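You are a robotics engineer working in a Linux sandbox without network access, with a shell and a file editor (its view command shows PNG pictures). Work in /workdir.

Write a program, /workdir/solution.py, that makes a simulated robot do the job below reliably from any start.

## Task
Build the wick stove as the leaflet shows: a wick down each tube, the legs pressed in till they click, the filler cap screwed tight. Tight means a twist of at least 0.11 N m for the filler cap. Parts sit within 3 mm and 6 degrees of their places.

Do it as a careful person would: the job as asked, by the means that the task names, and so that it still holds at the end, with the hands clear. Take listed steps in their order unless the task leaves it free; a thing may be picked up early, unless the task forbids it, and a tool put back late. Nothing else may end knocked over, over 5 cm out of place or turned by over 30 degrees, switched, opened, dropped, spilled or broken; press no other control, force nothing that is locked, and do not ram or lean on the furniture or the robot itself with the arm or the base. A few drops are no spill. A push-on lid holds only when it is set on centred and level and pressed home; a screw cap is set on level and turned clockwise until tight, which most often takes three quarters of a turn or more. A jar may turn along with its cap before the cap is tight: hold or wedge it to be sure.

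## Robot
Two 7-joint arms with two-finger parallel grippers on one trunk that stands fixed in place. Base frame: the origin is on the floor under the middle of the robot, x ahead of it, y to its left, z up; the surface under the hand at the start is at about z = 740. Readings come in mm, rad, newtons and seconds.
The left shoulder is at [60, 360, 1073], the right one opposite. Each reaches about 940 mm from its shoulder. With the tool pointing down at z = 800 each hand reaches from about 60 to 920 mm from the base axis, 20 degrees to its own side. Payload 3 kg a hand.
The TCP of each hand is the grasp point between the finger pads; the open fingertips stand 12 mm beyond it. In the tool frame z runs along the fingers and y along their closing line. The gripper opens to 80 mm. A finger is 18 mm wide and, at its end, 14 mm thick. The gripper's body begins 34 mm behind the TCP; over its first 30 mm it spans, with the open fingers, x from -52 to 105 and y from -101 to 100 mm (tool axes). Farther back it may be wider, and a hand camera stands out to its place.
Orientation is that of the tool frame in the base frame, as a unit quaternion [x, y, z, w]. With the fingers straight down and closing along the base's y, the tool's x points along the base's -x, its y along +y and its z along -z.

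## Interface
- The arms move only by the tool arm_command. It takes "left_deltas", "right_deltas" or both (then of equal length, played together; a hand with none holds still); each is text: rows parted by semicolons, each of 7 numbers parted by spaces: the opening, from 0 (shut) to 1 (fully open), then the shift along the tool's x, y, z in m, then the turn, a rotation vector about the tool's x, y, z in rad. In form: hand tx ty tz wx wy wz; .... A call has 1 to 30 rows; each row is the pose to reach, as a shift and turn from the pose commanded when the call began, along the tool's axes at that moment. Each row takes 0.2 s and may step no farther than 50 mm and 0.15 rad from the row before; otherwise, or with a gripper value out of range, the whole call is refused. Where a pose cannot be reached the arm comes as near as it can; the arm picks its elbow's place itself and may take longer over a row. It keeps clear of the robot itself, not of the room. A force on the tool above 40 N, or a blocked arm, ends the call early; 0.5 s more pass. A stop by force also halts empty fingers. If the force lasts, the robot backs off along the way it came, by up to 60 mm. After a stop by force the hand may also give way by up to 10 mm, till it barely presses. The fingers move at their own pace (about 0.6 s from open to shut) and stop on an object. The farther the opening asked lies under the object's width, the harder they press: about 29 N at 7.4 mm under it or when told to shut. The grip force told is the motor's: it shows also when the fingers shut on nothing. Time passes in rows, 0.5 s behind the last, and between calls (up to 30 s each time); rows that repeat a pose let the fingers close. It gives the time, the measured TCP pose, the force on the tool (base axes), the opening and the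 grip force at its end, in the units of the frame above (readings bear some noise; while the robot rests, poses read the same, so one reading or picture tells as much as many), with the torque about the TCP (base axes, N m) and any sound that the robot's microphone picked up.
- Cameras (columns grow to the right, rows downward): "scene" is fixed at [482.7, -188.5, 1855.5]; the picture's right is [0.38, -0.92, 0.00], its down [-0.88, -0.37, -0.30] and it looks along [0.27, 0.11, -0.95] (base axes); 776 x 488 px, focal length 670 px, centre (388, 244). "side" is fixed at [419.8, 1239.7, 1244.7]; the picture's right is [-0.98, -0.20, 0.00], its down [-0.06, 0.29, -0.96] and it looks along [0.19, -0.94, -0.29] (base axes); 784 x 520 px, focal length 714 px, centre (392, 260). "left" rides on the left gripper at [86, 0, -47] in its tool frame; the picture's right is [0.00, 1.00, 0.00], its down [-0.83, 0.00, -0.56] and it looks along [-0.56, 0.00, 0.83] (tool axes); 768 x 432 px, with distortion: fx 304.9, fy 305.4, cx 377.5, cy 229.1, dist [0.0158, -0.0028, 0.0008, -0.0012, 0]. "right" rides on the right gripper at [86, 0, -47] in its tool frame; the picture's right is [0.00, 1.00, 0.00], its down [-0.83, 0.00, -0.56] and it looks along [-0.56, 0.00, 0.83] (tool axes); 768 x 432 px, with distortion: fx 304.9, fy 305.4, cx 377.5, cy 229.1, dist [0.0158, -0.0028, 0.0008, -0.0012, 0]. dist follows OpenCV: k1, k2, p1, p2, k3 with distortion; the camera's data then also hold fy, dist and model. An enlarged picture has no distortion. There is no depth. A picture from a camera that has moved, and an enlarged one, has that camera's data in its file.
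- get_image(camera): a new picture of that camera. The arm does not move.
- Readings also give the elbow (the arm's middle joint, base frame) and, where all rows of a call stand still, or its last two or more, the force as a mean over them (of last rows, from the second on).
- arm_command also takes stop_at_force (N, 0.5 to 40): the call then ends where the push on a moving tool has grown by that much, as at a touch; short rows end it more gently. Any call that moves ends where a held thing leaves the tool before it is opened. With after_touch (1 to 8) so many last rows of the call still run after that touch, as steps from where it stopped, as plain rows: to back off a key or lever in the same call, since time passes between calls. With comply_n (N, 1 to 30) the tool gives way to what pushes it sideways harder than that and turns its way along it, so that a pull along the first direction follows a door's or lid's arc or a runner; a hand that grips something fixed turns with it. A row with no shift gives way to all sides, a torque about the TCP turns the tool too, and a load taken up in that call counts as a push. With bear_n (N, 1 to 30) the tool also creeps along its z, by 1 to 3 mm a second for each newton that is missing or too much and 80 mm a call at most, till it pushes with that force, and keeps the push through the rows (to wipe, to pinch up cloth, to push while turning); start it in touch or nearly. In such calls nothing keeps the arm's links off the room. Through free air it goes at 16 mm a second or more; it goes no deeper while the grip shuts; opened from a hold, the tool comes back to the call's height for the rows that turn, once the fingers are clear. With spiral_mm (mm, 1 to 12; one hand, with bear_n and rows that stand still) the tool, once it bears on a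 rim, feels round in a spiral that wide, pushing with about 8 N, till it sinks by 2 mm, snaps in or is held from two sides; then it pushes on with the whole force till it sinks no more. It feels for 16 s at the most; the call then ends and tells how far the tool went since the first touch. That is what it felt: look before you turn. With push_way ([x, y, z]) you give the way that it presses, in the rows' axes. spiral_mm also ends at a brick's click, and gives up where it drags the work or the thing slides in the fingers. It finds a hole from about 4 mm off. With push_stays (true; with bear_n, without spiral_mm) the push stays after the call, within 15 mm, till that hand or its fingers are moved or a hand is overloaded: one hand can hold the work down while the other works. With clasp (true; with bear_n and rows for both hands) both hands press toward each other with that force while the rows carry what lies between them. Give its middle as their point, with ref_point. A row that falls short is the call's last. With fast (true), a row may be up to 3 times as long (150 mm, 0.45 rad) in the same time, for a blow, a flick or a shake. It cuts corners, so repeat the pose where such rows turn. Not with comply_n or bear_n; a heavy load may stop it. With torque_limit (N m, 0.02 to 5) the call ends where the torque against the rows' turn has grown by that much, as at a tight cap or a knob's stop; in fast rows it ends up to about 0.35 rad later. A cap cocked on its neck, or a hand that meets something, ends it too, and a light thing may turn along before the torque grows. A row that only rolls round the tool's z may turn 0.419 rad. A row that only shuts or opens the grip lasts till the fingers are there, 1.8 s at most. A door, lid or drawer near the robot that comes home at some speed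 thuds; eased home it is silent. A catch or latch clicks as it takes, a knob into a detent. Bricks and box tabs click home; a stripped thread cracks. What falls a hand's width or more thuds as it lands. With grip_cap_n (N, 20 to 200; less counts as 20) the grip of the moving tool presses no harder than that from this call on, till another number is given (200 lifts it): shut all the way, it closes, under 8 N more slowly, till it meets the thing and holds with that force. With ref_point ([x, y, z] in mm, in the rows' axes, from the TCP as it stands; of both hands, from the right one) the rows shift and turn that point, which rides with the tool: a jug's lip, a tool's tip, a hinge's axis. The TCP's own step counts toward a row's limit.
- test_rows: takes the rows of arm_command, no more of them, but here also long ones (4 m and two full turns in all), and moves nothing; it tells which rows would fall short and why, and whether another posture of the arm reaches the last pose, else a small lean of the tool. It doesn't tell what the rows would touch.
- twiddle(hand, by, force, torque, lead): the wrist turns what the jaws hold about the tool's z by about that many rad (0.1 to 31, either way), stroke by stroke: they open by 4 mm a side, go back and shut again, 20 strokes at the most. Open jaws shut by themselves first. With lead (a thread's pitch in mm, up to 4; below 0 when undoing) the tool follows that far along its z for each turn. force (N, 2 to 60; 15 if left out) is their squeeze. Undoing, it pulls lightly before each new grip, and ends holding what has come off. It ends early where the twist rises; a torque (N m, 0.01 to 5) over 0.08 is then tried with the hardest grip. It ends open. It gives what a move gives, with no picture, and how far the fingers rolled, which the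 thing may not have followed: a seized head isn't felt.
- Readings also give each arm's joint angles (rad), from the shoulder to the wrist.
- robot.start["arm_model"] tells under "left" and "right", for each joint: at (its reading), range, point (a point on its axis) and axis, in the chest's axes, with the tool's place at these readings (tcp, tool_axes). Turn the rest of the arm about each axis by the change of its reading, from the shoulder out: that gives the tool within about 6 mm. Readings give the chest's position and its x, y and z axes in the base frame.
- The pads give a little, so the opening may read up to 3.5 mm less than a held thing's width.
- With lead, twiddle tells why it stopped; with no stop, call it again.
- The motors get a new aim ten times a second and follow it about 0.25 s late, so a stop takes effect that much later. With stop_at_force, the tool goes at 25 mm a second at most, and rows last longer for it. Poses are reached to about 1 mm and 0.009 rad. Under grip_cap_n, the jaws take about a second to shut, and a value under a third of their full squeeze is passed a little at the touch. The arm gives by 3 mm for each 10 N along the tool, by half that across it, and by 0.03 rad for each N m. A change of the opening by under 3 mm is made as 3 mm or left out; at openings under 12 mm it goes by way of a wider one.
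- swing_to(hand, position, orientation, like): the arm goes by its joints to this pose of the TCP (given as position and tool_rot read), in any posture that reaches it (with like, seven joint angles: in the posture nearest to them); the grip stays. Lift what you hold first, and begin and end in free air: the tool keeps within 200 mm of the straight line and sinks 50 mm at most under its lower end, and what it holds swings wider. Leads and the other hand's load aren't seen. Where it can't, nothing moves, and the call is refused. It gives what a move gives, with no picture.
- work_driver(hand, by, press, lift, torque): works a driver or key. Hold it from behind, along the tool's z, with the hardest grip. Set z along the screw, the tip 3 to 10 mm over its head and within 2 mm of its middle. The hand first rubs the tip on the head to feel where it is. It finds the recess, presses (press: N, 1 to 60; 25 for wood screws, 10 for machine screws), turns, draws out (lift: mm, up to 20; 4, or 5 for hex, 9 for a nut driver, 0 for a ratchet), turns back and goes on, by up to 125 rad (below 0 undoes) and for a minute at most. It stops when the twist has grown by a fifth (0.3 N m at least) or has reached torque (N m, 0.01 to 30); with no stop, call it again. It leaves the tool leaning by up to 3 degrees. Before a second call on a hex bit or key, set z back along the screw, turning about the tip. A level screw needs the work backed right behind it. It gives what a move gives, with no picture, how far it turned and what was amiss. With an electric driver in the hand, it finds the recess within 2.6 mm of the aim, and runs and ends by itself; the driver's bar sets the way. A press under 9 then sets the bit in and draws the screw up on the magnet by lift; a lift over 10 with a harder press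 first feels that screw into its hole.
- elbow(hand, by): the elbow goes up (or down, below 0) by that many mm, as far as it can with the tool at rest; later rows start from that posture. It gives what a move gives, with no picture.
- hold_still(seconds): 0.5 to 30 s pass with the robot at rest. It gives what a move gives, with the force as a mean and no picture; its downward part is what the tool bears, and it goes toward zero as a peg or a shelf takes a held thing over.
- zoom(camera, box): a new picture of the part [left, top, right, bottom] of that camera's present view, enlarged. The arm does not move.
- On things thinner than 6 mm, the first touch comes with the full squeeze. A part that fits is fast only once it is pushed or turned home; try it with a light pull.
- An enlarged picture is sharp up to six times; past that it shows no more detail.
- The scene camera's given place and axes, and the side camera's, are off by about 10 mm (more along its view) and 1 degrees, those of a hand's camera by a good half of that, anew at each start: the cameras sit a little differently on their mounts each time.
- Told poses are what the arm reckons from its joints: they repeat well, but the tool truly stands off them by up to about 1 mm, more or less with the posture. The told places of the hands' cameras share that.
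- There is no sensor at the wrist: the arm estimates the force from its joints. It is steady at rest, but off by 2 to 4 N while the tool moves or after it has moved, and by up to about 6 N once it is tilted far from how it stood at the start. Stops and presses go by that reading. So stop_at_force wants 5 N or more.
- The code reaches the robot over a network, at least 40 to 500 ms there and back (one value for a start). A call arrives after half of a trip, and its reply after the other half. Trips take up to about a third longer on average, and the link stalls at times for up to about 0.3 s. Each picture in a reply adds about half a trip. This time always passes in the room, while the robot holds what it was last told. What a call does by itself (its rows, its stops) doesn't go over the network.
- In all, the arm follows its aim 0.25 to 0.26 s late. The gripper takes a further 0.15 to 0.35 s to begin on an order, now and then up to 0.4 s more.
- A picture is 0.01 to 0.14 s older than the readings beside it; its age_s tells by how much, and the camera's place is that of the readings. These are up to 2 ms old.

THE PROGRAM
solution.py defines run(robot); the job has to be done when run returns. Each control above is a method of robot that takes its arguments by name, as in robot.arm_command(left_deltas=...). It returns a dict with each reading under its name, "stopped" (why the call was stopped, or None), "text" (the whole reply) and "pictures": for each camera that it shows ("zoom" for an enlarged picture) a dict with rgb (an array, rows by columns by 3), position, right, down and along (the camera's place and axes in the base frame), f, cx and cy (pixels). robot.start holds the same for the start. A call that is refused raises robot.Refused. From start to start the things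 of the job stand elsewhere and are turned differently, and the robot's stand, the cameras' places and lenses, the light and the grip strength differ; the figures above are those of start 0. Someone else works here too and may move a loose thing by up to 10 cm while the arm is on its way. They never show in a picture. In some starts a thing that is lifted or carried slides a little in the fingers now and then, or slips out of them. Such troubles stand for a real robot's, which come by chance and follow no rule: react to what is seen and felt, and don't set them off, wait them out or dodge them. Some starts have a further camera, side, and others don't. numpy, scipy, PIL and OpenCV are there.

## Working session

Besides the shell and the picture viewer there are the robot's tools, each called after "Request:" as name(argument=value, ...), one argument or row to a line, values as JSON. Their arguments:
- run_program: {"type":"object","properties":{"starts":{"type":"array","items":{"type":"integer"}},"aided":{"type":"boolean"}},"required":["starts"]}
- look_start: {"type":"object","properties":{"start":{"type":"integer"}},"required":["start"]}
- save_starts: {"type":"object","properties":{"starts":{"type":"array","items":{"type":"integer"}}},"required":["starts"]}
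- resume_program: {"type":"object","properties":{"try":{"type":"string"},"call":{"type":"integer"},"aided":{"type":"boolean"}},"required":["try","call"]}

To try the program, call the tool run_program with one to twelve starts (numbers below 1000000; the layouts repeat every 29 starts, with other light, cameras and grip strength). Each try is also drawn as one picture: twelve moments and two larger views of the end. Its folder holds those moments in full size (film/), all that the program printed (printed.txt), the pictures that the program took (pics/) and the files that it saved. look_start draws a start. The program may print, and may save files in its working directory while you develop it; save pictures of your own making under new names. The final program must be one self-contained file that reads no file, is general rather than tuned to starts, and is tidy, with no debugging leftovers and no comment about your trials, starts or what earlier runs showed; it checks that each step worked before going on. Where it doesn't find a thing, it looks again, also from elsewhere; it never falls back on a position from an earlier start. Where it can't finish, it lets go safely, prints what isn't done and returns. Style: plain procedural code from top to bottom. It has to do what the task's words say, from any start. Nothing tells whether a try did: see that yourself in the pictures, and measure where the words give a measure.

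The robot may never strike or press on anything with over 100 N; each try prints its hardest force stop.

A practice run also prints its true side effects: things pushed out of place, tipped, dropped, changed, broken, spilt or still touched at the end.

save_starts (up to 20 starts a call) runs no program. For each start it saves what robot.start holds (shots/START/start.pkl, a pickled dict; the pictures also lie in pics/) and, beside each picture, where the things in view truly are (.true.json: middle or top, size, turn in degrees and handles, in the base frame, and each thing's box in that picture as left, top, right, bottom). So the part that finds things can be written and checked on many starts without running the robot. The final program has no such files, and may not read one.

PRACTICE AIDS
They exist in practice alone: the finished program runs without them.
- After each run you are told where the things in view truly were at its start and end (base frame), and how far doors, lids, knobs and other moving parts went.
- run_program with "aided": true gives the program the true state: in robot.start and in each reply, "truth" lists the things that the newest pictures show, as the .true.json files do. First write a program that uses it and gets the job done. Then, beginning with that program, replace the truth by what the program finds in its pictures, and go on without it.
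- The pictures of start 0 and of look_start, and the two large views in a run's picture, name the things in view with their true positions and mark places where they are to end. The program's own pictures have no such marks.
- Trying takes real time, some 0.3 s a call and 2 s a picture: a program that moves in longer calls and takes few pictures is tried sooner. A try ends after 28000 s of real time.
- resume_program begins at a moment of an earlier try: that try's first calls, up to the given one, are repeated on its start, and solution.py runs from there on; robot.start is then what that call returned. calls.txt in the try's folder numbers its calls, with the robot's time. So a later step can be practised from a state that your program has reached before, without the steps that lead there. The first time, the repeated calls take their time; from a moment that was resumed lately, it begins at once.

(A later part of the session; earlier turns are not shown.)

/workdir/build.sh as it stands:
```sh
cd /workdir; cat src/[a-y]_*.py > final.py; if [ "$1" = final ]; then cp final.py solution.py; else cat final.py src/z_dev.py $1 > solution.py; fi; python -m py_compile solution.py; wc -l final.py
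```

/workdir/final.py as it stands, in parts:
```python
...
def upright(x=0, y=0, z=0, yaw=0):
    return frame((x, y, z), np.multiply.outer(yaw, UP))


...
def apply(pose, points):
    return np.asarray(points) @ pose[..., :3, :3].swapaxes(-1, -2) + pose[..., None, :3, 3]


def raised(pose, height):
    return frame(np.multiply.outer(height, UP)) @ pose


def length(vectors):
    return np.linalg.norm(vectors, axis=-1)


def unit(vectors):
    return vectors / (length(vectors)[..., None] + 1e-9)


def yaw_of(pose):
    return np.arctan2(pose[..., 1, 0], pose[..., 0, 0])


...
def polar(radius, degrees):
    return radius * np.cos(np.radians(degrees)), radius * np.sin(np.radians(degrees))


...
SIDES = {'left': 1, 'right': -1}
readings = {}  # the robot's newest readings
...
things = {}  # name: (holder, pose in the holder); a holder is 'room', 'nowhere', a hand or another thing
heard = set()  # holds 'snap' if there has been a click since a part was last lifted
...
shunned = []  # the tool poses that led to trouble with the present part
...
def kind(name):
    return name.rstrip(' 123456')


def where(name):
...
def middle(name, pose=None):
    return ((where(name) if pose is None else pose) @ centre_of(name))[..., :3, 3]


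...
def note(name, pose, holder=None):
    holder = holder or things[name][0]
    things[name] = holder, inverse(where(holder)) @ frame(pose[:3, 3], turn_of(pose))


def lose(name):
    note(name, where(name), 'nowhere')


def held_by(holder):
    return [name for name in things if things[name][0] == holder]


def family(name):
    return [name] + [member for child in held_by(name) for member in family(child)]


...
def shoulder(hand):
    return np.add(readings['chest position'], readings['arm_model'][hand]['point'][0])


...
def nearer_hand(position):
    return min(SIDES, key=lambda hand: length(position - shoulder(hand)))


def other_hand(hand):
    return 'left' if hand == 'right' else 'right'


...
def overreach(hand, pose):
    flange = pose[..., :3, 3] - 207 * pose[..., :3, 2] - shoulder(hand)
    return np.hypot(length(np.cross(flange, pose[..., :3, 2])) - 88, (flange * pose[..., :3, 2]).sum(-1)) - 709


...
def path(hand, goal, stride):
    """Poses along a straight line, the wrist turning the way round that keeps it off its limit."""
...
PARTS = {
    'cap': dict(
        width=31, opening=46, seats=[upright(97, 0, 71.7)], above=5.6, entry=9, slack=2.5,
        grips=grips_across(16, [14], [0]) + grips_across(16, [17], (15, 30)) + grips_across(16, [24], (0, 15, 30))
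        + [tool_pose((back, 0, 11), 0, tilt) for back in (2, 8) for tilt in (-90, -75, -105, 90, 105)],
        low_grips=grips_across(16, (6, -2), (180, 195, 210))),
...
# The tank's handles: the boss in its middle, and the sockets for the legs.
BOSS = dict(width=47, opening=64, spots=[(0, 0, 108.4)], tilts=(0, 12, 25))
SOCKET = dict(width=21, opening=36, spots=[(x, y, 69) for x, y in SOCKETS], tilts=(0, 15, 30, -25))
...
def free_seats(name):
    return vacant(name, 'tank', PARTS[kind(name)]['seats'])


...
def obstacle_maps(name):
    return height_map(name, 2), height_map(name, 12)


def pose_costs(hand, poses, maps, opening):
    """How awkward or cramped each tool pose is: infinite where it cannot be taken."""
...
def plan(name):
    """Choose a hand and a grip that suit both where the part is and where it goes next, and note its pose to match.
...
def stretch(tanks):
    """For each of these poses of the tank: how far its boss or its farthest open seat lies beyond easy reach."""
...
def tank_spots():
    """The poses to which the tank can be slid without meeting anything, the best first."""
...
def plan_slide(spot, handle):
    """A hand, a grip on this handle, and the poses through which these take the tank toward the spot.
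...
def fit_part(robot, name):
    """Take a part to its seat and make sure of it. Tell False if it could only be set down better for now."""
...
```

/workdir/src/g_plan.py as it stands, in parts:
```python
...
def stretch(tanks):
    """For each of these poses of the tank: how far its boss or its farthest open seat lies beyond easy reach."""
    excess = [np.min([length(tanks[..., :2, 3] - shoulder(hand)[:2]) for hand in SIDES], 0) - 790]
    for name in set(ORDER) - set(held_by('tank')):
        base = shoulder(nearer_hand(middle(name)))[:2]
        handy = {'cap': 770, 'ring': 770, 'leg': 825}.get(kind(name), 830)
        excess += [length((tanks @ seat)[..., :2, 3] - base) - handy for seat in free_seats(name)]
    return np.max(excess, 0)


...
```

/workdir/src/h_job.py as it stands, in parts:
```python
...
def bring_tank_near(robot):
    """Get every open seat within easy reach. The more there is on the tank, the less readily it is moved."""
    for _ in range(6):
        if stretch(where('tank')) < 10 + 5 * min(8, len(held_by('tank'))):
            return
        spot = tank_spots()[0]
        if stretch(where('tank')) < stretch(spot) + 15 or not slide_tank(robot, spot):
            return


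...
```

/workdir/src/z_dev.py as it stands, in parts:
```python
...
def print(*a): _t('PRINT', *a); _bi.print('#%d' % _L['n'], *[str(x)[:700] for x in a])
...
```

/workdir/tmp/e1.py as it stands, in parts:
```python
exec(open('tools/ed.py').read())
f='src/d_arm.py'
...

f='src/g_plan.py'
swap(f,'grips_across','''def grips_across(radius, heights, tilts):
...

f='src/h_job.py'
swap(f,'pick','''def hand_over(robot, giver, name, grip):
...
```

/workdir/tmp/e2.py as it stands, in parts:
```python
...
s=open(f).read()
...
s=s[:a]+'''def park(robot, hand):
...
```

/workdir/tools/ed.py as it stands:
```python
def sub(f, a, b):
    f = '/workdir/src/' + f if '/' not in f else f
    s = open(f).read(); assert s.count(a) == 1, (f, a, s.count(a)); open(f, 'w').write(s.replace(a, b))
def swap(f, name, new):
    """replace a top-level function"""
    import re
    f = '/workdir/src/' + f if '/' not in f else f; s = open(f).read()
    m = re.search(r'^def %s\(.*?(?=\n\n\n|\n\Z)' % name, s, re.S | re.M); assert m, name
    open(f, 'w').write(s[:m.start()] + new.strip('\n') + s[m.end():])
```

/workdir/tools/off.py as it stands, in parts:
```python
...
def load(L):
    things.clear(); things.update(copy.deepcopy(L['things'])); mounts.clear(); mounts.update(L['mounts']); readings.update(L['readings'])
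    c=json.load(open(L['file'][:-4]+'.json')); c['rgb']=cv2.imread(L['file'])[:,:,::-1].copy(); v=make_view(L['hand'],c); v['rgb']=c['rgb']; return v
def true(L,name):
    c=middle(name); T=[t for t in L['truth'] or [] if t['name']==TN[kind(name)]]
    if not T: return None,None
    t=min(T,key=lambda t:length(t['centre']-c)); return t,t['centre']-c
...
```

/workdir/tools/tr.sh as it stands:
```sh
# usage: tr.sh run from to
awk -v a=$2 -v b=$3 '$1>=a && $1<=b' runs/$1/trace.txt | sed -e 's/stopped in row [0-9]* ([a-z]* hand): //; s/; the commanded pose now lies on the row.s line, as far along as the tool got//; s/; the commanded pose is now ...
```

Request:
run_program(
  starts=[87,94,96,97,98,99,100,101],
  aided=true,
)

```text
start 87: the program ran to its end; ended at 706 s after 409 calls; force stops 0; side effects: none; picture: runs/026_start87/film.png
truly, at the start (base frame, mm): stove tank middle [806.0, -32.0, 792.0], turned 89.0 degrees; cotton wick middle [576.0, 244.0, 777.0], turned -85.0 degrees; cotton wick middle [616.0, 247.0, 777.0], turned -85.0 degrees; cotton wick middle [580.0, 204.0, 777.0], turned -85.0 degrees; cotton wick middle [619.0, 208.0, 777.0], turned -85.0 degrees; cotton wick middle [583.0, 164.0, 777.0], turned -85.0 degrees; cotton wick middle [623.0, 168.0, 777.0], turned -85.0 degrees; small burner sleeve middle [826.0, 436.0, 776.0], turned 176.0 degrees; large burner sleeve middle [790.0, 237.0, 775.0], turned 21.0 degrees; pan ring middle [828.0, -352.0, 755.0], turned -169.0 degrees; filler cap middle [581.0, 3.0, 751.0], turned 15.0 degrees; stove leg middle [610.0, -65.0, 811.0], turned -97.0 degrees; stove leg middle [605.0, -110.0, 811.0], turned -97.0 degrees; stove leg middle [599.0, -154.0, 811.0], turned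 -97.0 degrees; wick block middle [599.0, 206.0, 753.0], turned -85.0 degrees; leg block middle [605.0, -110.0, 755.0], turned -97.0 degrees
truly, at the end (base frame, mm): stove tank middle [773.0, -38.0, 792.0], turned -113.0 degrees; cotton wick middle [732.0, -44.0, 821.0], turned -54.0 degrees; cotton wick middle [749.0, -6.0, 821.0], turned -62.0 degrees; cotton wick middle [757.0, -77.0, 821.0], turned -137.0 degrees; cotton wick middle [789.0, 0.0, 821.0], turned -161.0 degrees; cotton wick middle [814.0, -34.0, 821.0], turned -83.0 degrees; cotton wick middle [797.0, -71.0, 821.0], turned -83.0 degrees; small burner sleeve middle [773.0, -39.0, 871.0], turned 172.0 degrees; large burner sleeve middle [773.0, -38.0, 870.0], turned 61.0 degrees; pan ring middle [775.0, -40.0, 924.0], turned -113.0 degrees; filler cap middle [683.0, -1.0, 823.0], turned 40.0 degrees; stove leg middle [761.0, 56.0, 856.0], turned -132.0 degrees; stove leg middle [860.0, -75.0, 856.0], turned -132.0 degrees; stove leg middle [697.0, -96.0, 856.0], turned -92.0 degrees; wick block middle [599.0, 206.0, 753.0], turned -85.0 degrees; leg block middle [605.0, -110.0, 755.0], turned -97.0 degrees
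#283 the large sleeve slipped out of the left hand
#409 The stove is built.
#409 cpu 66 s, 114 views

start 94: the program ran to its end; ended at 831 s after 521 calls; force stops 0; side effects: none; picture: runs/026_start94/film.png
truly, at the start (base frame, mm): stove tank middle [824.0, 74.0, 792.0], turned -97.0 degrees; cotton wick middle [646.0, 381.0, 777.0], turned -95.0 degrees; cotton wick middle [686.0, 378.0, 777.0], turned -95.0 degrees; cotton wick middle [642.0, 341.0, 777.0], turned -95.0 degrees; cotton wick middle [682.0, 338.0, 777.0], turned -95.0 degrees; cotton wick middle [639.0, 301.0, 777.0], turned -95.0 degrees; cotton wick middle [679.0, 298.0, 777.0], turned -95.0 degrees; small burner sleeve middle [766.0, 355.0, 776.0], turned 164.0 degrees; large burner sleeve middle [911.0, 340.0, 775.0], turned -120.0 degrees; pan ring middle [815.0, -239.0, 755.0], turned 64.0 degrees; filler cap middle [621.0, 138.0, 751.0], turned 159.0 degrees; stove leg middle [617.0, -16.0, 811.0], turned -91.0 degrees; stove leg middle [616.0, -61.0, 811.0], turned -91.0 degrees; stove leg middle [615.0, -106.0, 811.0], turned -91.0 degrees; leg block middle [616.0, -61.0, 755.0], turned -91.0 degrees
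truly, at the end (base frame, mm): stove tank middle [783.0, 34.0, 792.0], turned -116.0 degrees; cotton wick middle [806.0, -1.0, 821.0], turned -98.0 degrees; cotton wick middle [824.0, 37.0, 821.0], turned -99.0 degrees; cotton wick middle [766.0, -3.0, 821.0], turned -163.0 degrees; cotton wick middle [801.0, 71.0, 821.0], turned -98.0 degrees; cotton wick middle [742.0, 31.0, 821.0], turned -95.0 degrees; cotton wick middle [760.0, 68.0, 821.0], turned -99.0 degrees; small burner sleeve middle [783.0, 34.0, 871.0], turned 161.0 degrees; large burner sleeve middle [784.0, 34.0, 870.0], turned -120.0 degrees; pan ring middle [815.0, -239.0, 755.0], turned 64.0 degrees; filler cap middle [696.0, 76.0, 823.0], turned 162.0 degrees; stove leg middle [615.0, -104.0, 811.0], turned -163.0 degrees; stove leg middle [776.0, 128.0, 856.0], turned -96.0 degrees; stove leg middle [705.0, -20.0, 856.0], turned -95.0 degrees; wick block middle [662.0, 340.0, 753.0], turned -95.0 degrees; leg block middle [616.0, -59.0, 755.0], turned -91.0 degrees
#521 Not done: leg 3, ring
#521 cpu 45 s, 142 views

start 96: the program ran to its end; ended at 535 s after 338 calls; force stops 1, the hardest at 40 N; side effects: none; picture: runs/026_start96/film.png
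truly, at the start (base frame, mm): stove tank middle [805.0, 71.0, 792.0], turned -80.0 degrees; cotton wick middle [677.0, 335.0, 777.0], turned -91.0 degrees; cotton wick middle [716.0, 334.0, 777.0], turned -91.0 degrees; cotton wick middle [676.0, 295.0, 777.0], turned -91.0 degrees; cotton wick middle [716.0, 294.0, 777.0], turned -91.0 degrees; cotton wick middle [675.0, 255.0, 777.0], turned -91.0 degrees; cotton wick middle [715.0, 254.0, 777.0], turned -91.0 degrees; small burner sleeve middle [624.0, 428.0, 776.0], turned -8.0 degrees; large burner sleeve middle [924.0, 309.0, 775.0], turned -12.0 degrees; pan ring middle [847.0, -273.0, 755.0], turned 75.0 degrees; filler cap middle [734.0, -108.0, 751.0], turned 102.0 degrees; stove leg middle [608.0, -163.0, 811.0], turned -106.0 degrees; stove leg middle [596.0, -206.0, 811.0], turned -106.0 degrees; stove leg middle [584.0, -249.0, 811.0], turned -106.0 degrees; leg block middle [596.0, -206.0, 755.0], turned -106.0 degrees; wick block middle [696.0, 294.0, 753.0], turned -91.0 degrees
truly, at the end (base frame, mm): stove tank middle [694.0, 60.0, 792.0], turned -121.0 degrees; cotton wick middle [735.0, 59.0, 821.0], turned -91.0 degrees; cotton wick middle [674.0, 24.0, 821.0], turned -91.0 degrees; cotton wick middle [714.0, 24.0, 821.0], turned -93.0 degrees; cotton wick middle [653.0, 61.0, 821.0], turned -94.0 degrees; cotton wick middle [675.0, 96.0, 821.0], turned -87.0 degrees; cotton wick middle [715.0, 95.0, 821.0], turned -93.0 degrees; small burner sleeve middle [695.0, 60.0, 871.0], turned -11.0 degrees; large burner sleeve middle [694.0, 60.0, 870.0], turned -10.0 degrees; pan ring middle [692.0, 59.0, 924.0], turned 119.0 degrees; filler cap middle [611.0, 110.0, 823.0], turned 108.0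 degrees; stove leg middle [696.0, 155.0, 856.0], turned -80.0 degrees; stove leg middle [776.0, 11.0, 856.0], turned -140.0 degrees; stove leg middle [611.0, 14.0, 856.0], turned -100.0 degrees; wick block middle [696.0, 295.0, 753.0], turned -91.0 degrees; leg block middle [596.0, -206.0, 755.0], turned -106.0 degrees
#45 the left arm did not get there: stopped in row 1 (left hand): the force on the tool passed its limit at 40 N (the readings are from after the stop); the commanded pose is now the measured one
#338 The stove is built.
#338 cpu 29 s, 89 views

start 97: the program ran to its end; ended at 547 s after 357 calls; force stops 0; side effects: none; picture: runs/026_start97/film.png
truly, at the start (base frame, mm): stove tank middle [771.0, 2.0, 792.0], turned -79.0 degrees; cotton wick middle [701.0, 284.0, 777.0], turned -93.0 degrees; cotton wick middle [740.0, 282.0, 777.0], turned -93.0 degrees; cotton wick middle [699.0, 244.0, 777.0], turned -93.0 degrees; cotton wick middle [738.0, 242.0, 777.0], turned -93.0 degrees; cotton wick middle [697.0, 204.0, 777.0], turned -93.0 degrees; cotton wick middle [737.0, 202.0, 777.0], turned -93.0 degrees; small burner sleeve middle [656.0, 371.0, 776.0], turned -80.0 degrees; large burner sleeve middle [917.0, 240.0, 775.0], turned 99.0 degrees; pan ring middle [877.0, -316.0, 755.0], turned 89.0 degrees; filler cap middle [683.0, -252.0, 751.0], turned -81.0 degrees; stove leg middle [604.0, -198.0, 811.0], turned -90.0 degrees; stove leg middle [604.0, -243.0, 811.0], turned -90.0 degrees; stove leg middle [604.0, -288.0, 811.0], turned -90.0 degrees; leg block middle [604.0, -243.0, 755.0], turned -90.0 degrees; wick block middle [719.0, 243.0, 753.0], turned -93.0 degrees
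truly, at the end (base frame, mm): stove tank middle [703.0, -32.0, 792.0], turned -83.0 degrees; cotton wick middle [670.0, -58.0, 821.0], turned -91.0 degrees; cotton wick middle [741.0, -48.0, 821.0], turned -92.0 degrees; cotton wick middle [698.0, 8.0, 821.0], turned -89.0 degrees; cotton wick middle [708.0, -74.0, 821.0], turned -97.0 degrees; cotton wick middle [665.0, -16.0, 821.0], turned -87.0 degrees; cotton wick middle [735.0, -8.0, 821.0], turned -85.0 degrees; small burner sleeve middle [702.0, -32.0, 871.0], turned -76.0 degrees; large burner sleeve middle [703.0, -32.0, 870.0], turned 102.0 degrees; pan ring middle [702.0, -34.0, 924.0], turned 157.0 degrees; filler cap middle [606.0, -45.0, 823.0], turned -79.0 degrees; stove leg middle [645.0, 43.0, 856.0], turned -92.0 degrees; stove leg middle [666.0, -120.0, 856.0], turned -2.0 degrees; stove leg middle [797.0, -20.0, 856.0], turned -94.0 degrees; leg block middle [604.0, -243.0, 755.0], turned -90.0 degrees; wick block middle [721.0, 241.0, 753.0], turned -92.0 degrees
#357 The stove is built.
#357 cpu 35 s, 100 views

start 98: the program ran to its end; ended at 541 s after 342 calls; force stops 0; side effects: none; picture: runs/026_start98/film.png
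truly, at the start (base frame, mm): stove tank middle [829.0, -11.0, 792.0], turned 163.0 degrees; cotton wick middle [591.0, 303.0, 777.0], turned -85.0 degrees; cotton wick middle [631.0, 307.0, 777.0], turned -85.0 degrees; cotton wick middle [595.0, 263.0, 777.0], turned -85.0 degrees; cotton wick middle [634.0, 267.0, 777.0], turned -85.0 degrees; cotton wick middle [598.0, 224.0, 777.0], turned -85.0 degrees; cotton wick middle [638.0, 227.0, 777.0], turned -85.0 degrees; small burner sleeve middle [874.0, 423.0, 776.0], turned 42.0 degrees; large burner sleeve middle [798.0, 259.0, 775.0], turned -57.0 degrees; pan ring middle [800.0, -327.0, 755.0], turned -85.0 degrees; filler cap middle [568.0, -1.0, 751.0], turned 172.0 degrees; stove leg middle [630.0, -214.0, 811.0], turned -103.0 degrees; stove leg middle [620.0, -258.0, 811.0], turned -103.0 degrees; stove leg middle [610.0, -301.0, 811.0], turned -103.0 degrees; leg block middle [620.0, -258.0, 755.0], turned -103.0 degrees; wick block middle [614.0, 265.0, 753.0], turned -85.0 degrees
truly, at the end (base frame, mm): stove tank middle [742.0, -29.0, 792.0], turned -143.0 degrees; cotton wick middle [737.0, 11.0, 821.0], turned -85.0 degrees; cotton wick middle [705.0, -13.0, 821.0], turned -82.0 degrees; cotton wick middle [709.0, -54.0, 821.0], turned -84.0 degrees; cotton wick middle [775.0, -5.0, 821.0], turned -173.0 degrees; cotton wick middle [747.0, -70.0, 821.0], turned -84.0 degrees; cotton wick middle [779.0, -45.0, 821.0], turned -87.0 degrees; small burner sleeve middle [743.0, -29.0, 871.0], turned 45.0 degrees; large burner sleeve middle [741.0, -29.0, 870.0], turned -88.0 degrees; pan ring middle [744.0, -32.0, 924.0], turned -143.0 degrees; filler cap middle [684.0, 48.0, 823.0], turned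 132.0 degrees; stove leg middle [779.0, 58.0, 856.0], turned -23.0 degrees; stove leg middle [799.0, -105.0, 856.0], turned -103.0 degrees; stove leg middle [648.0, -41.0, 856.0], turned 16.0 degrees; leg block middle [620.0, -258.0, 755.0], turned -103.0 degrees; wick block middle [614.0, 265.0, 753.0], turned -85.0 degrees
#342 The stove is built.
#342 cpu 35 s, 92 views

start 99: the program ran to its end; ended at 536 s after 334 calls; force stops 0; side effects: none; picture: runs/026_start99/film.png
truly, at the start (base frame, mm): stove tank middle [701.0, 100.0, 792.0], turned 180.0 degrees; cotton wick middle [654.0, 390.0, 777.0], turned -83.0 degrees; cotton wick middle [694.0, 395.0, 777.0], turned -83.0 degrees; cotton wick middle [659.0, 350.0, 777.0], turned -83.0 degrees; cotton wick middle [699.0, 355.0, 777.0], turned -83.0 degrees; cotton wick middle [663.0, 311.0, 777.0], turned -83.0 degrees; cotton wick middle [703.0, 315.0, 777.0], turned -83.0 degrees; small burner sleeve middle [733.0, 467.0, 776.0], turned 84.0 degrees; large burner sleeve middle [896.0, 334.0, 775.0], turned -82.0 degrees; pan ring middle [804.0, -222.0, 755.0], turned -61.0 degrees; filler cap middle [581.0, 322.0, 751.0], turned -103.0 degrees; stove leg middle [593.0, -118.0, 811.0], turned -95.0 degrees; stove leg middle [589.0, -162.0, 811.0], turned -95.0 degrees; stove leg middle [585.0, -207.0, 811.0], turned -95.0 degrees; leg block middle [589.0, -162.0, 755.0], turned -95.0 degrees; wick block middle [679.0, 353.0, 753.0], turned -83.0 degrees
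truly, at the end (base frame, mm): stove tank middle [689.0, 61.0, 792.0], turned 133.0 degrees; cotton wick middle [701.0, 101.0, 821.0], turned -90.0 degrees; cotton wick middle [661.0, 91.0, 821.0], turned -83.0 degrees; cotton wick middle [717.0, 32.0, 821.0], turned -89.0 degrees; cotton wick middle [649.0, 52.0, 821.0], turned -84.0 degrees; cotton wick middle [678.0, 22.0, 821.0], turned -84.0 degrees; cotton wick middle [729.0, 70.0, 821.0], turned -82.0 degrees; small burner sleeve middle [689.0, 61.0, 871.0], turned 82.0 degrees; large burner sleeve middle [690.0, 62.0, 870.0], turned -85.0 degrees; pan ring middle [689.0, 64.0, 924.0], turned 13.0 degrees; filler cap middle [760.0, 128.0, 823.0], turned 117.0 degrees; stove leg middle [780.0, 34.0, 856.0], turned -128.0 degrees; stove leg middle [667.0, 153.0, 856.0], turned -95.0 degrees; stove leg middle [620.0, -4.0, 856.0], turned 23.0 degrees; wick block middle [679.0, 352.0, 753.0], turned -84.0 degrees; leg block middle [589.0, -162.0, 755.0], turned -95.0 degrees
#334 The stove is built.
#334 cpu 27 s, 89 views

start 100: the program ran to its end; ended at 620 s after 343 calls; force stops 0; side effects: none; picture: runs/026_start100/film.png
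truly, at the start (base frame, mm): stove tank middle [802.0, -90.0, 792.0], turned -105.0 degrees; cotton wick middle [621.0, 207.0, 777.0], turned -90.0 degrees; cotton wick middle [661.0, 207.0, 777.0], turned -90.0 degrees; cotton wick middle [621.0, 167.0, 777.0], turned -90.0 degrees; cotton wick middle [661.0, 167.0, 777.0], turned -90.0 degrees; cotton wick middle [622.0, 127.0, 777.0], turned -90.0 degrees; cotton wick middle [662.0, 127.0, 777.0], turned -90.0 degrees; small burner sleeve middle [749.0, 195.0, 776.0], turned 9.0 degrees; large burner sleeve middle [907.0, 161.0, 775.0], turned -151.0 degrees; pan ring middle [813.0, -437.0, 755.0], turned -143.0 degrees; filler cap middle [608.0, -59.0, 751.0], turned -39.0 degrees; stove leg middle [602.0, -231.0, 811.0], turned -85.0 degrees; stove leg middle [606.0, -276.0, 811.0], turned -85.0 degrees; stove leg middle [609.0, -321.0, 811.0], turned -85.0 degrees; leg block middle [606.0, -276.0, 755.0], turned -85.0 degrees; wick block middle [641.0, 167.0, 753.0], turned -90.0 degrees
truly, at the end (base frame, mm): stove tank middle [761.0, -23.0, 792.0], turned -124.0 degrees; cotton wick middle [801.0, -25.0, 821.0], turned -96.0 degrees; cotton wick middle [779.0, -60.0, 821.0], turned -93.0 degrees; cotton wick middle [738.0, -57.0, 821.0], turned -97.0 degrees; cotton wick middle [784.0, 11.0, 821.0], turned -96.0 degrees; cotton wick middle [720.0, -20.0, 821.0], turned -94.0 degrees; cotton wick middle [743.0, 14.0, 821.0], turned -96.0 degrees; small burner sleeve middle [761.0, -24.0, 871.0], turned -26.0 degrees; large burner sleeve middle [761.0, -23.0, 870.0], turned -155.0 degrees; pan ring middle [763.0, -24.0, 924.0], turned -124.0 degrees; filler cap middle [680.0, 31.0, 823.0], turned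 85.0 degrees; stove leg middle [676.0, -65.0, 856.0], turned -13.0 degrees; stove leg middle [840.0, -76.0, 856.0], turned -53.0 degrees; stove leg middle [767.0, 72.0, 856.0], turned 15.0 degrees; leg block middle [606.0, -276.0, 755.0], turned -85.0 degrees; wick block middle [641.0, 167.0, 753.0], turned -90.0 degrees
#343 The stove is built.
#343 cpu 31 s, 92 views

start 101: the program ran to its end; ended at 606 s after 346 calls; force stops 0; side effects: none; picture: runs/026_start101/film.png
truly, at the start (base frame, mm): stove tank middle [837.0, -42.0, 792.0], turned -6.0 degrees; cotton wick middle [700.0, 224.0, 777.0], turned -89.0 degrees; cotton wick middle [740.0, 225.0, 777.0], turned -89.0 degrees; cotton wick middle [701.0, 184.0, 777.0], turned -89.0 degrees; cotton wick middle [741.0, 185.0, 777.0], turned -89.0 degrees; cotton wick middle [701.0, 144.0, 777.0], turned -89.0 degrees; cotton wick middle [741.0, 145.0, 777.0], turned -89.0 degrees; small burner sleeve middle [704.0, 386.0, 776.0], turned -5.0 degrees; large burner sleeve middle [869.0, 368.0, 775.0], turned 21.0 degrees; pan ring middle [839.0, -304.0, 755.0], turned -176.0 degrees; filler cap middle [560.0, -6.0, 751.0], turned 99.0 degrees; stove leg middle [592.0, -155.0, 811.0], turned -75.0 degrees; stove leg middle [604.0, -198.0, 811.0], turned -75.0 degrees; stove leg middle [616.0, -242.0, 811.0], turned -75.0 degrees; wick block middle [721.0, 185.0, 753.0], turned -89.0 degrees; leg block middle [604.0, -198.0, 755.0], turned -75.0 degrees
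truly, at the end (base frame, mm): stove tank middle [742.0, -30.0, 792.0], turned -3.0 degrees; cotton wick middle [723.0, 7.0, 821.0], turned -89.0 degrees; cotton wick middle [700.0, -28.0, 821.0], turned -91.0 degrees; cotton wick middle [765.0, 4.0, 821.0], turned -96.0 degrees; cotton wick middle [719.0, -65.0, 821.0], turned -91.0 degrees; cotton wick middle [759.0, -66.0, 821.0], turned -91.0 degrees; cotton wick middle [782.0, -33.0, 821.0], turned -96.0 degrees; small burner sleeve middle [742.0, -30.0, 871.0], turned -1.0 degrees; large burner sleeve middle [741.0, -30.0, 870.0], turned 24.0 degrees; pan ring middle [744.0, -31.0, 924.0], turned -123.0 degrees; filler cap middle [736.0, -127.0, 823.0], turned -172.0 degrees; stove leg middle [657.0, -73.0, 856.0], turned -13.0 degrees; stove leg middle [821.0, -82.0, 856.0], turned -52.0 degrees; stove leg middle [747.0, 65.0, 856.0], turned -73.0 degrees; leg block middle [604.0, -198.0, 755.0], turned -75.0 degrees; wick block middle [721.0, 185.0, 753.0], turned -89.0 degrees
#346 The stove is built.
#346 cpu 30 s, 92 views
```

```bash
cd /workdir && bash tools/tr.sh 026_start96 30 50 200; echo; grep -n "slide_tank\|search tank\|plan " runs/026_start94/trace.txt | sed 's/q \[[^]]*\]//' | cut -c1-170 | head -70
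```

```text
 30 50.7 park/rise/move r [745,38,949] F [0,-1,-1] w 79.9 g 0.0 
 31 51.9 make_way/park/move r [600,-379,1063] F [1,-1,-2] w 79.9 g 0.1 
 32 57.1 find/travel/move l [620,230,1089] F [0,-0,1] w 79.9 g 0.1 
 33 59.1 search ring 1.0 at [851,-275,756] tilt 0 true-est [-3,2,-0] tilt 0 1s
 33 59.1 search large sleeve 1.0 at [924,309,775] tilt 0 true-est [-0,0,-0] tilt 0 1s
 33 59.1 search leg block 0.0 lost 2s
 33 59.1 search wick block 1.0 at [696,294,753] tilt 0 true-est [-0,0,0] tilt 0 3s
 33 59.1 search small sleeve 1.0 at [624,427,776] tilt 0 true-est [-0,1,-0] tilt 0 0s
 33 59.1 search cap 1.0 at [735,-109,751] tilt 0 true-est [-1,1,-0] tilt 0 0s
 34 59.1 make_way/park/move l [600,419,1059] F [0,-1,2] w 79.9 g 0.0 
 35 68.1 find/travel/move r [619,-229,1089] F [2,-3,-1] w 79.9 g 0.1 
 36 70.1 search leg block 1.0 at [597,-206,755] tilt 0 true-est [-0,-0,0] tilt 0 2s
 37 70.1 make_way/park/move r [600,-380,1060] F [0,-0,-1] w 79.9 g 0.1 
 38 74.8 grasp/travel/move l [805,71,916] F [0,-0,1] w 64.1 g 0.1 
 39 78.8 settle tank [0.88,711] at [806,71,792] tilt 0 true-est [-0,0,0] tilt 0 0s
 40 78.8 slide_tank/grasp/move l [805,69,867] F [1,2,0] w 64.1 g 0.0 
 41 81.2 slide_tank/grasp/feel l [806,70,849] F [0,1,3] w 64.1 g 0.1 
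 42 83.2 slide_tank/grasp/set_jaws l [806,70,849] F [0,1,3] w 47.2 g 35.8 
 43 85.0 btn/slide_tank l [695,60,849] F [3,-0,3] w 47.2 g 35.9 
 44 91.6 btn/slide_tank/set_jaws l [695,60,849] F [0,-0,2] w 64.1 g 0.1 
 45 93.2 slide_tank/rise/move l [695,60,849] F [0,-0,0] w 64.1 g 0.1 STOP the force on the tool passed its limit at 40 N (the readings are from after the stop)
 45 93.9 PRINT the left arm did not get there: the force on the tool passed its limit at 40 N (the readings are from after the stop)
 46 93.9 free_hands/rise/move l [694,60,915] F [1,-0,1] w 64.1 g 0.1 
 46 95.3 plan cap right tilt 0 tank [1] 0.2s
 47 95.3 make_way/park/move l [600,420,1059] F [0,-0,2] w 64.1 g 0.1 
 48 98.6 grasp/travel/move r [735,-109,913] F [0,-0,-1] w 46.1 g 0.1 
 49 101.3 settle cap [0.88,92] at [734,-108,751] tilt 0 true-est [-0,-0,0] tilt 0 0s
 50 101.3 pick/grasp/move r [735,-108,785] F [0,-0,-0] w 46.1 g 0.1 

5:  5   13.5   search tank 1.0 at [824.0, 82.0, 783.0] tilt 1 true-est [-0.5, -7.7, 8.6] tilt 0 1s
37: 32   66.5 slide_tank/grasp/move l [823.8, 74.8, 867.6] F [1.0, 0.9, 0.0] Mz -0.18 w 64.0 g 0.0  
38: 33   68.3 slide_tank/grasp/feel l [824.0, 73.2, 849.9] F [1.5, 1.7, 1.8] Mz -0.09 w 64.0 g 0.0  
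39: 34   70.2 slide_tank/grasp/set_jaws l [824.1, 73.4, 849.5] F [0.9, 1.9, 1.8] Mz -0.14 w 47.0 g 28.6  
40: 35   72.3 bring_tank_near/slide_tank l [783.5, 34.0, 849.0] F [1.0, 0.6, -1.6] Mz -0.17 w 47.0 g 29.3  
41: 36   79.8 bring_tank_near/slide_tank/set_jaws l [783.3, 34.0, 850.0] F [0.5, 1.5, -0.4] Mz -0.03 w 64.1 g 0.1  
42: 37   82.0 slide_tank/rise/move l [783.3, 34.4, 915.2] F [2.3, 0.0, -0.8] Mz -0.09 w 64.1 g 0.0  
44: 38   83.4   plan cap left tilt 0  tank [1.0] 0.1s
117:109  215.5   plan wick 1 left tilt 0  tank [-1.0, 1.0] 0.1s
138:128  244.4   plan wick 2 left tilt 10  tank [-1.0, 1.0] 0.1s
158:146  270.1   plan wick 3 left tilt 10  tank [-1.0, 1.0] 0.1s
177:165  295.9   search tank 0.0 lost 1s
180:168  301.0   search tank 1.0 at [783.0, 34.0, 792.0] tilt 0 true-est [0.1, 0.1, -0.0] tilt 0 1s
184:170  305.8   plan wick 4 left tilt 10  tank [-1.0, 1.0] 0.1s
204:188  333.6   plan wick 5 left tilt 20  tank [-1.0, 1.0] 0.1s
224:206  360.6   plan wick 6 left tilt 30  tank [-1.0, 1.0] 0.1s
244:224  389.3   plan small sleeve left tilt 10  tank [1.0] 0.1s
265:243  418.8   plan large sleeve left tilt 20  tank [-1.0, 1.0] 0.1s
285:261  448.0   plan leg 1 right tilt 10  tank [1.0] 0.1s
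308:282  480.0   plan leg 2 left tilt 10  tank [1.0] 0.1s
330:302  512.7   plan leg 3 right tilt 20  leg block [1.0] 0.2s
350:321  545.1   plan leg 3 right tilt 10  leg block [1.0] 0.2s
369:339  571.8   plan leg 3 right tilt 10  leg block [1.0] 0.2s
387:356  596.3   plan leg 3 right tilt 10  leg block [1.0] 0.2s
405:373  620.8   plan leg 3 right tilt 10  leg block [1.0] 0.2s
423:390  645.5   plan leg 3 right tilt 10  leg block [1.0] 0.2s
442:408  670.7   plan leg 3 right tilt 10  leg block [1.0] 0.2s
468:433  704.2   plan leg 3 right tilt 10  leg block [1.0] 0.2s
487:451  729.5   plan leg 3 right tilt 10  leg block [1.0] 0.2s
505:468  754.2   plan leg 3 right tilt 10  leg block [1.0] 0.2s
523:485  778.8   plan leg 3 right tilt 10  leg block [1.0] 0.2s
542:503  804.3   plan leg 3 right tilt 10  leg block [1.0] 0.2s
```

```bash
cd /workdir && cat > tmp/st.py <<'E'
import sys,pickle; sys.path.insert(0,'/workdir')
import final as F, numpy as np
for run in sys.argv[1:]:
  P=pickle.load(open(f'/workdir/runs/{run}/plans.pkl','rb'))
  for p in P[:13]:
    if p['name'] not in ('cap','wick 1','small sleeve','leg 1','leg 3'): continue
    F.things.clear(); F.things.update(p['things']); F.readings.update(p['readings'])
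    T=F.where('tank'); s=F.tank_spots()[0]
    d=[[int(F.length((T@seat)[:2,3]-F.shoulder(h)[:2])) for h in F.SIDES] for seat in F.PARTS['leg']['seats']]
    print(run,p['name'],T[:2,3].round(),np.degrees(F.yaw_of(T)).round(),'stretch %.0f'%F.stretch(T),'best',s[:2,3].round(),np.degrees(F.yaw_of(s)).round(),'%.0f'%F.stretch(s),d)
E
python tmp/st.py 026_start94 023_start65 026_start87 026_start100; grep "plan " runs/023_start65/trace.txt | cut -c1-80
```

```text
026_start94 cap [783.  34.] 155.0 stretch 58 best [793.   4.] 145.0 49 [[748, 729], [888, 883], [752, 867]]
026_start94 wick 1 [783.  33.] 154.0 stretch 57 best [793.   3.] 144.0 48 [[748, 728], [888, 882], [752, 866]]
026_start94 small sleeve [783.  34.] 154.0 stretch 57 best [793.   4.] 144.0 48 [[748, 728], [887, 882], [752, 866]]
026_start94 leg 1 [783.  34.] 154.0 stretch 58 best [793.   4.] 144.0 49 [[748, 729], [888, 882], [752, 866]]
026_start94 leg 3 [783.  34.] 154.0 stretch 58 best [793.   4.] 144.0 49 [[748, 729], [888, 882], [752, 866]]
026_start94 leg 3 [783.  34.] 154.0 stretch 58 best [783.  24.] 144.0 49 [[748, 729], [888, 882], [752, 866]]
023_start65 cap [791.  11.] 146.0 stretch 50 best [791.  11.] 146.0 50 [[754, 725], [904, 869], [780, 873]]
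023_start65 wick 1 [792.  11.] 145.0 stretch 50 best [792.  11.] 145.0 50 [[754, 725], [904, 869], [781, 873]]
023_start65 small sleeve [792.  10.] 145.0 stretch 50 best [792.  10.] 145.0 50 [[754, 724], [904, 868], [782, 873]]
023_start65 leg 1 [791.  10.] 145.0 stretch 50 best [791.  10.] 145.0 50 [[754, 724], [904, 869], [781, 873]]
023_start65 leg 3 [792.  10.] 145.0 stretch 51 best [792.  10.] 145.0 51 [[755, 725], [905, 869], [782, 874]]
026_start87 cap [783. -27.] 131.0 stretch 39 best [783. -27.] 141.0 29 [[749, 704], [910, 828], [810, 864]]
026_start87 wick 1 [783. -28.] 131.0 stretch 39 best [783. -28.] 141.0 30 [[749, 703], [909, 826], [811, 864]]
026_start87 small sleeve [772. -38.] 157.0 stretch 24 best [772. -68.] 147.0 3 [[782, 689], [910, 849], [763, 814]]
026_start87 leg 1 [773. -38.] 157.0 stretch 25 best [773. -98.] 137.0 -10 [[783, 690], [910, 849], [763, 815]]
026_start87 leg 3 [772. -38.] 157.0 stretch 11 best [772. -88.] 157.0 -8 [[782, 689], [910, 848], [763, 814]]
026_start100 cap [763. -22.] 148.0 stretch 10 best [763. -22.] 148.0 10 [[751, 685], [894, 834], [763, 829]]
026_start100 wick 1 [761. -25.] 146.0 stretch 7 best [741. -25.] 146.0 -10 [[748, 682], [894, 829], [765, 828]]
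026_start100 small sleeve [761. -24.] 146.0 stretch 8 best [741. -24.] 146.0 -10 [[748, 682], [893, 830], [764, 828]]
026_start100 leg 1 [762. -23.] 146.0 stretch 8 best [742. -23.] 146.0 -10 [[749, 683], [894, 830], [764, 829]]
026_start100 leg 3 [761. -24.] 146.0 stretch 8 best [741. -24.] 146.0 -10 [[748, 683], [894, 830], [765, 829]]
 51  101.5   plan cap left tilt 0  tank [1.0] 0.2s
118  231.0   plan wick 1 left tilt 0  tank [-1.0, 1.0] 0.2s
136  256.4   plan wick 2 left tilt 10  tank [-1.0, 1.0] 0.2s
154  282.6   plan wick 3 left tilt 10  tank [-1.0, 1.0] 0.1s
172  308.7   plan wick 4 left tilt 10  tank [-1.0, 1.0] 0.1s
190  335.7   plan wick 5 left tilt 20  tank [-1.0, 1.0] 0.1s
208  363.0   plan wick 6 left tilt 30  tank [-1.0, 1.0] 0.1s
226  389.8   plan small sleeve left tilt 20  tank [1.0] 0.1s
245  418.8   plan large sleeve left tilt 20  tank [-1.0, 1.0] 0.1s
263  446.5   plan leg 1 right tilt 10  tank [1.0] 0.2s
283  477.5   plan leg 2 left tilt 10  tank [1.0] 0.1s
304  510.0   plan leg 3 right tilt 30  tank [1.0] 0.1s
326  544.2   plan ring right tilt -15  tank [1.0] 0.1s
```

```bash
cd /workdir && nproc && python - <<'E'
exec(open('tools/ed.py').read())
sub('g_plan.py',"spots=[(0, 0, 108.4)]","spots=[(0, 0, 110)]")
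E
bash build.sh; python -c "
import json;d=json.load(open('/workdir/shots/7/pics/'+[f for f in __import__('os').listdir('/workdir/shots/7/pics') if 'scene' in f and 'true' in f][0]));print(str(d)[:600])"
cat > tools/mc.py <<'E'
# Monte Carlo of the planner alone, with ideal execution
import os; os.environ['OMP_NUM_THREADS']=os.environ['OPENBLAS_NUM_THREADS']='1'
import sys,pickle,glob,json; sys.path.insert(0,'/workdir')
import final as F, numpy as np, cv2, multiprocessing as mp
cv2.setNumThreads(1)
R=pickle.load(open('/workdir/runs/026_start94/plans.pkl','rb'))[0]['readings']
TN={'tank': 'stove tank', 'ring': 'pan ring', 'large sleeve': 'large burner sleeve', 'small sleeve': 'small burner sleeve','cap': 'filler cap', 'leg block': 'leg block', 'wick block': 'wick block'}
RAD={'tank':119,'ring':108,'large sleeve':57,'small sleeve':28,'cap':16}
def layout(i):
    T={}
    for f in glob.glob(f'/workdir/shots/{i}/pics/*.true.json'):
        d=json.load(open(f))
        for t in (d if isinstance(d,list) else d['things']): T[t['name']]=t
    return {n:[*T[v]['centre'][:2],np.radians(T[v]['yaw'])] for n,v in TN.items()}
def foot(n,p):
    if n in RAD: return np.c_[F.polar(RAD[n],np.arange(0,360,10))]+p[:2]
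    x,y=(70,28) if n=='leg block' else (62,40)
    return F.apply(F.upright(p[0],p[1],0,p[2]),[(x,y,0),(-x,y,0),(-x,-y,0),(x,-y,0)])[:,:2]
def free(L,n,p):
    a=foot(n,np.array(p)); c=a.mean(0); a=np.float32(a+F.unit(a-c)*12)
    if a[:,0].min()<520 or a[:,1].min()<-545 or a[:,0].max()>1020: return False
    return all(cv2.intersectConvexConvex(a,np.float32(foot(m,np.array(q))))[0]<=0 for m,q in L.items() if m!=n)
slides=[]
def slide_tank(robot,spot):
    s=F.plan_slide(spot,F.BOSS) or F.plan_slide(spot,F.SOCKET)
    if s: F.note('tank',s[3][-1]); slides.append(('B' if s[1] is F.BOSS else 'S')+str(len(F.held_by('tank'))))
    return bool(s)
F.slide_tank=slide_tank
class Stop(Exception): pass
info={}
def pick(robot,name):
    c=F.plan(name)
    if not c: raise Stop('no grip')
    hand,grip,nxt,holder,places=c
    info.update(hand=F.other_hand(hand) if nxt is not None else hand,grip=grip if nxt is None else nxt); 
    if nxt is not None: slides.append('H:'+name)
    if holder!='tank': slides.append('R:'+name)
    return hand,holder,places
def set_in(robot,hand,name,holder,places):
    costs=F.pose_costs(info['hand'],F.where(holder)@places@info['grip'],F.obstacle_maps(name),F.PARTS[F.kind(name)]['opening'])
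    g=F.where(holder)@places[costs.argmin()]@info['grip']
    info['spare']=min(info['spare'],(round(-max(F.overreach(info['hand'],g),F.overreach(info['hand'],F.raised(g,70)))),name))
    info['tilt']+=F.length(g[:2,2])>0.45
    return places[costs.argmin()]
def leave(robot,hand,name,holder,place): F.things[name]=holder,place; F.heard.add('snap')
def sits(robot,name,seats): F.things[name]='tank',seats[0]; return True
F.pick,F.set_in,F.leave,F.sits,F.screw_cap=pick,set_in,leave,sits,lambda r:None
def one(seed):
    rng=np.random.default_rng(seed); L=layout(seed%15); slides.clear(); info.update(spare=(999,''),tilt=0)
    for n in ('tank','ring'): L[n][2]=rng.uniform(-np.pi,np.pi)
    moved=rng.choice(list(L)+['tank','tank'])
    for n,amount in [(m,25) for m in L]+[(moved,100)]*(seed%2):
        for _ in range(50):
            p=[*(np.array(L[n][:2])+F.polar(rng.uniform(.4,1)*amount,rng.uniform(0,360))),L[n][2]]
            if free(L,n,p): L[n]=p; break
    F.readings.update(R); F.things.clear(); F.shunned.clear()
    F.things.update({n:('room',F.upright(p[0],p[1],740,p[2])) for n,p in L.items()})
    F.things.update({n:('wick block',F.upright(x,y,6)) for n,(x,y) in zip(F.WICKS,F.WICK_HOLES)})
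    F.things.update({n:('leg block',F.upright(x,y,6)) for n,(x,y) in zip(F.LEGS,F.LEG_HOLES)})
    t0=F.where('tank')[:2,3].round().tolist()
    try:
        for name in F.ORDER:
            if not any(F.fit_part(None,name) for _ in range(3)): raise Stop('no seat')
    except Stop as e:
        return seed,False,str(e),name,F.middle(name).round().tolist(),str(moved)*(seed%2),t0,F.where('tank')[:2,3].round().tolist(),list(slides)
    return seed,True,list(slides),info['spare'],info['tilt']
if __name__=='__main__':
    import collections
    with mp.Pool() as P: out=P.map(one,range(int(sys.argv[1]),int(sys.argv[2])),1)
    for o in out:
        if not o[1]: print(o)
    ok=[o for o in out if o[1]]
    print(len(ok),'of',len(out),collections.Counter(x for o in ok for x in o[2]).most_common(),'steep/try %.2f'%np.mean([o[4] for o in ok]))
E
time python tools/mc.py 0 120
```

```text
2
1459 final.py
{'time_s': 0.0, 'things': [{'name': 'stove tank', 'centre': [824.0, 74.0, 792.0], 'size': [238.0, 238.0, 104.0], 'yaw': -97.0, 'tilt': 0, 'foot_top_z': [740.0, 844.0], 'box': [367, 167, 507, 299]}, {'name': 'cotton wick', 'centre': [646.0, 381.0, 777.0], 'size': [8.0, 8.0, 63.0], 'yaw': -95.0, 'tilt': 0, 'foot_top_z': [746.0, 809.0]}, {'name': 'cotton wick', 'centre': [686.0, 378.0, 777.0], 'size': [8.0, 8.0, 63.0], 'yaw': -95.0, 'tilt': 0, 'foot_top_z': [746.0, 809.0], 'box': [243, 197, 252, 212]}, {'name': 'cotton wick', 'centre': [642.0, 341.0, 777.0], 'size': [8.0, 8.0, 63.0], 'yaw': -95.0
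(10, False, 'no grip', 'cap', [670.0, -259.0, 751.0], '', [759.0, 1.0], [729.0, -9.0], ['B0'])
(25, False, 'no grip', 'cap', [669.0, -233.0, 751.0], 'large sleeve', [787.0, 2.0], [737.0, -28.0], ['B0'])
(30, False, 'no grip', 'cap', [597.0, -8.0, 751.0], '', [810.0, -50.0], [770.0, -20.0], ['B0'])
(39, False, 'no grip', 'cap', [739.0, -89.0, 751.0], 'wick block', [792.0, 64.0], [782.0, 54.0], ['B0'])
(52, False, 'no seat', 'leg 3', [626.0, -107.0, 812.0], '', [814.0, 71.0], [801.0, 24.0], ['B0', 'B0', 'R:leg 3', 'R:leg 3', 'R:leg 3'])
(67, False, 'no seat', 'leg 3', [638.0, -110.0, 812.0], 'cap', [812.0, 66.0], [799.0, 47.0], ['B0', 'B0', 'R:leg 3', 'R:leg 3', 'R:leg 3'])
(82, False, 'no seat', 'leg 3', [624.0, -99.0, 812.0], '', [803.0, 87.0], [793.0, 37.0], ['B0', 'R:leg 3', 'R:leg 3', 'R:leg 3'])
(112, False, 'no seat', 'leg 3', [639.0, -18.0, 812.0], '', [833.0, 79.0], [815.0, 7.0], ['B0', 'R:leg 3', 'R:leg 3', 'R:leg 3'])
112 of 120 [('B0', 131), ('B1', 9), ('S10', 6), ('S0', 2)] steep/try 1.07
real	3m27.507s
user	6m34.975s
sys	0m15.379s
```

```bash
cd /workdir && cat > tmp/lim.py <<'E'
import sys,pickle; sys.path.insert(0,'/workdir')
import final as F, numpy as np
P=pickle.load(open('/workdir/runs/023_start65/plans.pkl','rb'))
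for p in P:
    name=p['name']
    if name not in ('cap','wick 6','small sleeve','large sleeve','leg 3','ring'): continue
    res=[]
    for yaw in range(0,360,40):
        F.things.clear(); F.things.update(p['things']); F.readings.update(p['readings'])
        for n in F.held_by('room'):
            if n!='tank' and name not in F.family(n): F.lose(n)
        hand=F.nearer_hand(F.middle(name)); seat=F.free_seats(name)[0]; last=None; steep=None
        for d in range(780,930,10):
            way=F.unit(np.array([820,0])-F.shoulder(hand)[:2]); pos=F.shoulder(hand)[:2]+way*d
            T=F.upright(*pos,740,np.radians(yaw))@F.upright(-seat[0,3],-seat[1,3]); F.note('tank',T)
            c=F.plan(name)
            if c and c[3]=='tank':
                last=d
                if abs(c[1][0,2])<0.4: steep=d
        res.append((steep,last))
    print(name,res)
E
python tmp/lim.py
```

```text
cap [(810, 900), (800, 900), (840, 880), (780, 870), (790, 890), (790, 900), (820, 900), (840, 870), (None, 890)]
wick 6 [(810, 900), (810, 900), (810, 900), (810, 900), (810, 900), (810, 900), (810, 900), (810, 900), (810, 900)]
small sleeve [(850, 880), (850, 880), (850, 880), (850, 880), (850, 880), (850, 880), (850, 880), (850, 880), (850, 880)]
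large sleeve [(860, 910), (870, 910), (870, 910), (870, 910), (870, 910), (870, 910), (860, 910), (870, 910), (870, 910)]
leg 3 [(860, 900), (850, 900), (850, 890), (860, 900), (860, 900), (860, 900), (850, 880), (860, 900), (860, 900)]
ring [(870, 870), (850, 850), (890, 890), (870, 870), (850, 850), (890, 890), (870, 870), (850, 850), (890, 890)]
```

```bash
cd /workdir && python - <<'E'
exec(open('tools/ed.py').read())
sub('g_plan.py',"{'cap': 770, 'ring': 770, 'leg': 825}","{'cap': 755, 'ring': 800, 'leg': 825}")
sub('g_plan.py',"for hand in SIDES], 0) - 790]","for hand in SIDES], 0) - 800]")
sub('h_job.py',"< 10 + 5 * min(8, len(held_by('tank'))):","< 10 + 3 * len(held_by('tank')):")
E
bash build.sh; time python tools/mc.py 0 300
```

```text
1459 final.py
(10, False, 'no grip', 'cap', [670.0, -259.0, 751.0], '', [759.0, 1.0], [729.0, -9.0], ['B0'])
(25, False, 'no grip', 'cap', [669.0, -233.0, 751.0], 'large sleeve', [787.0, 2.0], [737.0, -28.0], ['B0'])
(30, False, 'no grip', 'cap', [597.0, -8.0, 751.0], '', [810.0, -50.0], [770.0, -20.0], ['B0'])
(39, False, 'no grip', 'cap', [739.0, -89.0, 751.0], 'wick block', [792.0, 64.0], [782.0, 54.0], ['B0'])
(52, False, 'no seat', 'leg 3', [626.0, -107.0, 812.0], '', [814.0, 71.0], [801.0, 24.0], ['B0', 'B0', 'S10', 'S10', 'S10', 'S10', 'S10', 'S10', 'R:leg 3', 'R:leg 3', 'R:leg 3'])
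(67, False, 'no seat', 'leg 3', [638.0, -110.0, 812.0], 'cap', [812.0, 66.0], [800.0, 51.0], ['B0', 'B0', 'B0', 'S10', 'S10', 'S10', 'S10', 'S10', 'S10', 'R:leg 3', 'R:leg 3', 'R:leg 3'])
(82, False, 'no seat', 'leg 3', [624.0, -99.0, 812.0], '', [803.0, 87.0], [793.0, 37.0], ['B0', 'S10', 'S10', 'S10', 'S10', 'S10', 'S10', 'R:leg 3', 'R:leg 3', 'R:leg 3'])
(112, False, 'no seat', 'leg 3', [639.0, -18.0, 812.0], '', [833.0, 79.0], [815.0, -3.0], ['B0', 'S10', 'S10', 'S10', 'S10', 'S10', 'S10', 'R:leg 3', 'R:leg 3', 'R:leg 3'])
(145, False, 'no grip', 'cap', [680.0, -236.0, 751.0], 'ring', [781.0, -7.0], [741.0, -17.0], ['B0'])
(150, False, 'no grip', 'cap', [598.0, -7.0, 751.0], '', [800.0, -46.0], [760.0, -26.0], ['B0'])
(155, False, 'no seat', 'leg 3', [669.0, 20.0, 812.0], 'leg block', [823.0, 67.0], [833.0, -33.0], ['B0', 'S10', 'S10', 'S10', 'S10', 'S10', 'S10', 'R:leg 3', 'R:leg 3', 'R:leg 3'])
(157, False, 'no seat', 'leg 3', [630.0, -124.0, 812.0], 'small sleeve', [818.0, 85.0], [796.0, 16.0], ['B0', 'B0', 'S10', 'S10', 'S10', 'S10', 'S10', 'S10', 'R:leg 3', 'R:leg 3', 'R:leg 3'])
(186, False, 'no grip', 'cap', [548.0, -180.0, 751.0], '', [763.0, 52.0], [703.0, 42.0], ['B0'])
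(217, False, 'no seat', 'leg 3', [638.0, -13.0, 812.0], 'tank', [879.0, 114.0], [809.0, -6.0], ['B0', 'S10', 'S10', 'S10', 'S10', 'S10', 'S10', 'R:leg 3', 'R:leg 3', 'R:leg 3'])
(240, False, 'no grip', 'cap', [594.0, -4.0, 751.0], '', [790.0, -34.0], [760.0, -24.0], ['B0'])
(261, False, 'no grip', 'cap', [552.0, -179.0, 751.0], 'small sleeve', [779.0, 52.0], [699.0, 52.0], ['B0'])
(262, False, 'no seat', 'leg 3', [631.0, -118.0, 812.0], '', [840.0, 59.0], [800.0, 19.0], ['B0', 'S10', 'S10', 'S10', 'S10', 'S10', 'S10', 'R:leg 3', 'R:leg 3', 'R:leg 3'])
283 of 300 [('B0', 330), ('S10', 54), ('B1', 17), ('S0', 4), ('S9', 2), ('B5', 2), ('B4', 2)] steep/try 1.03
real	8m33.735s
user	16m19.368s
sys	0m37.879s
```

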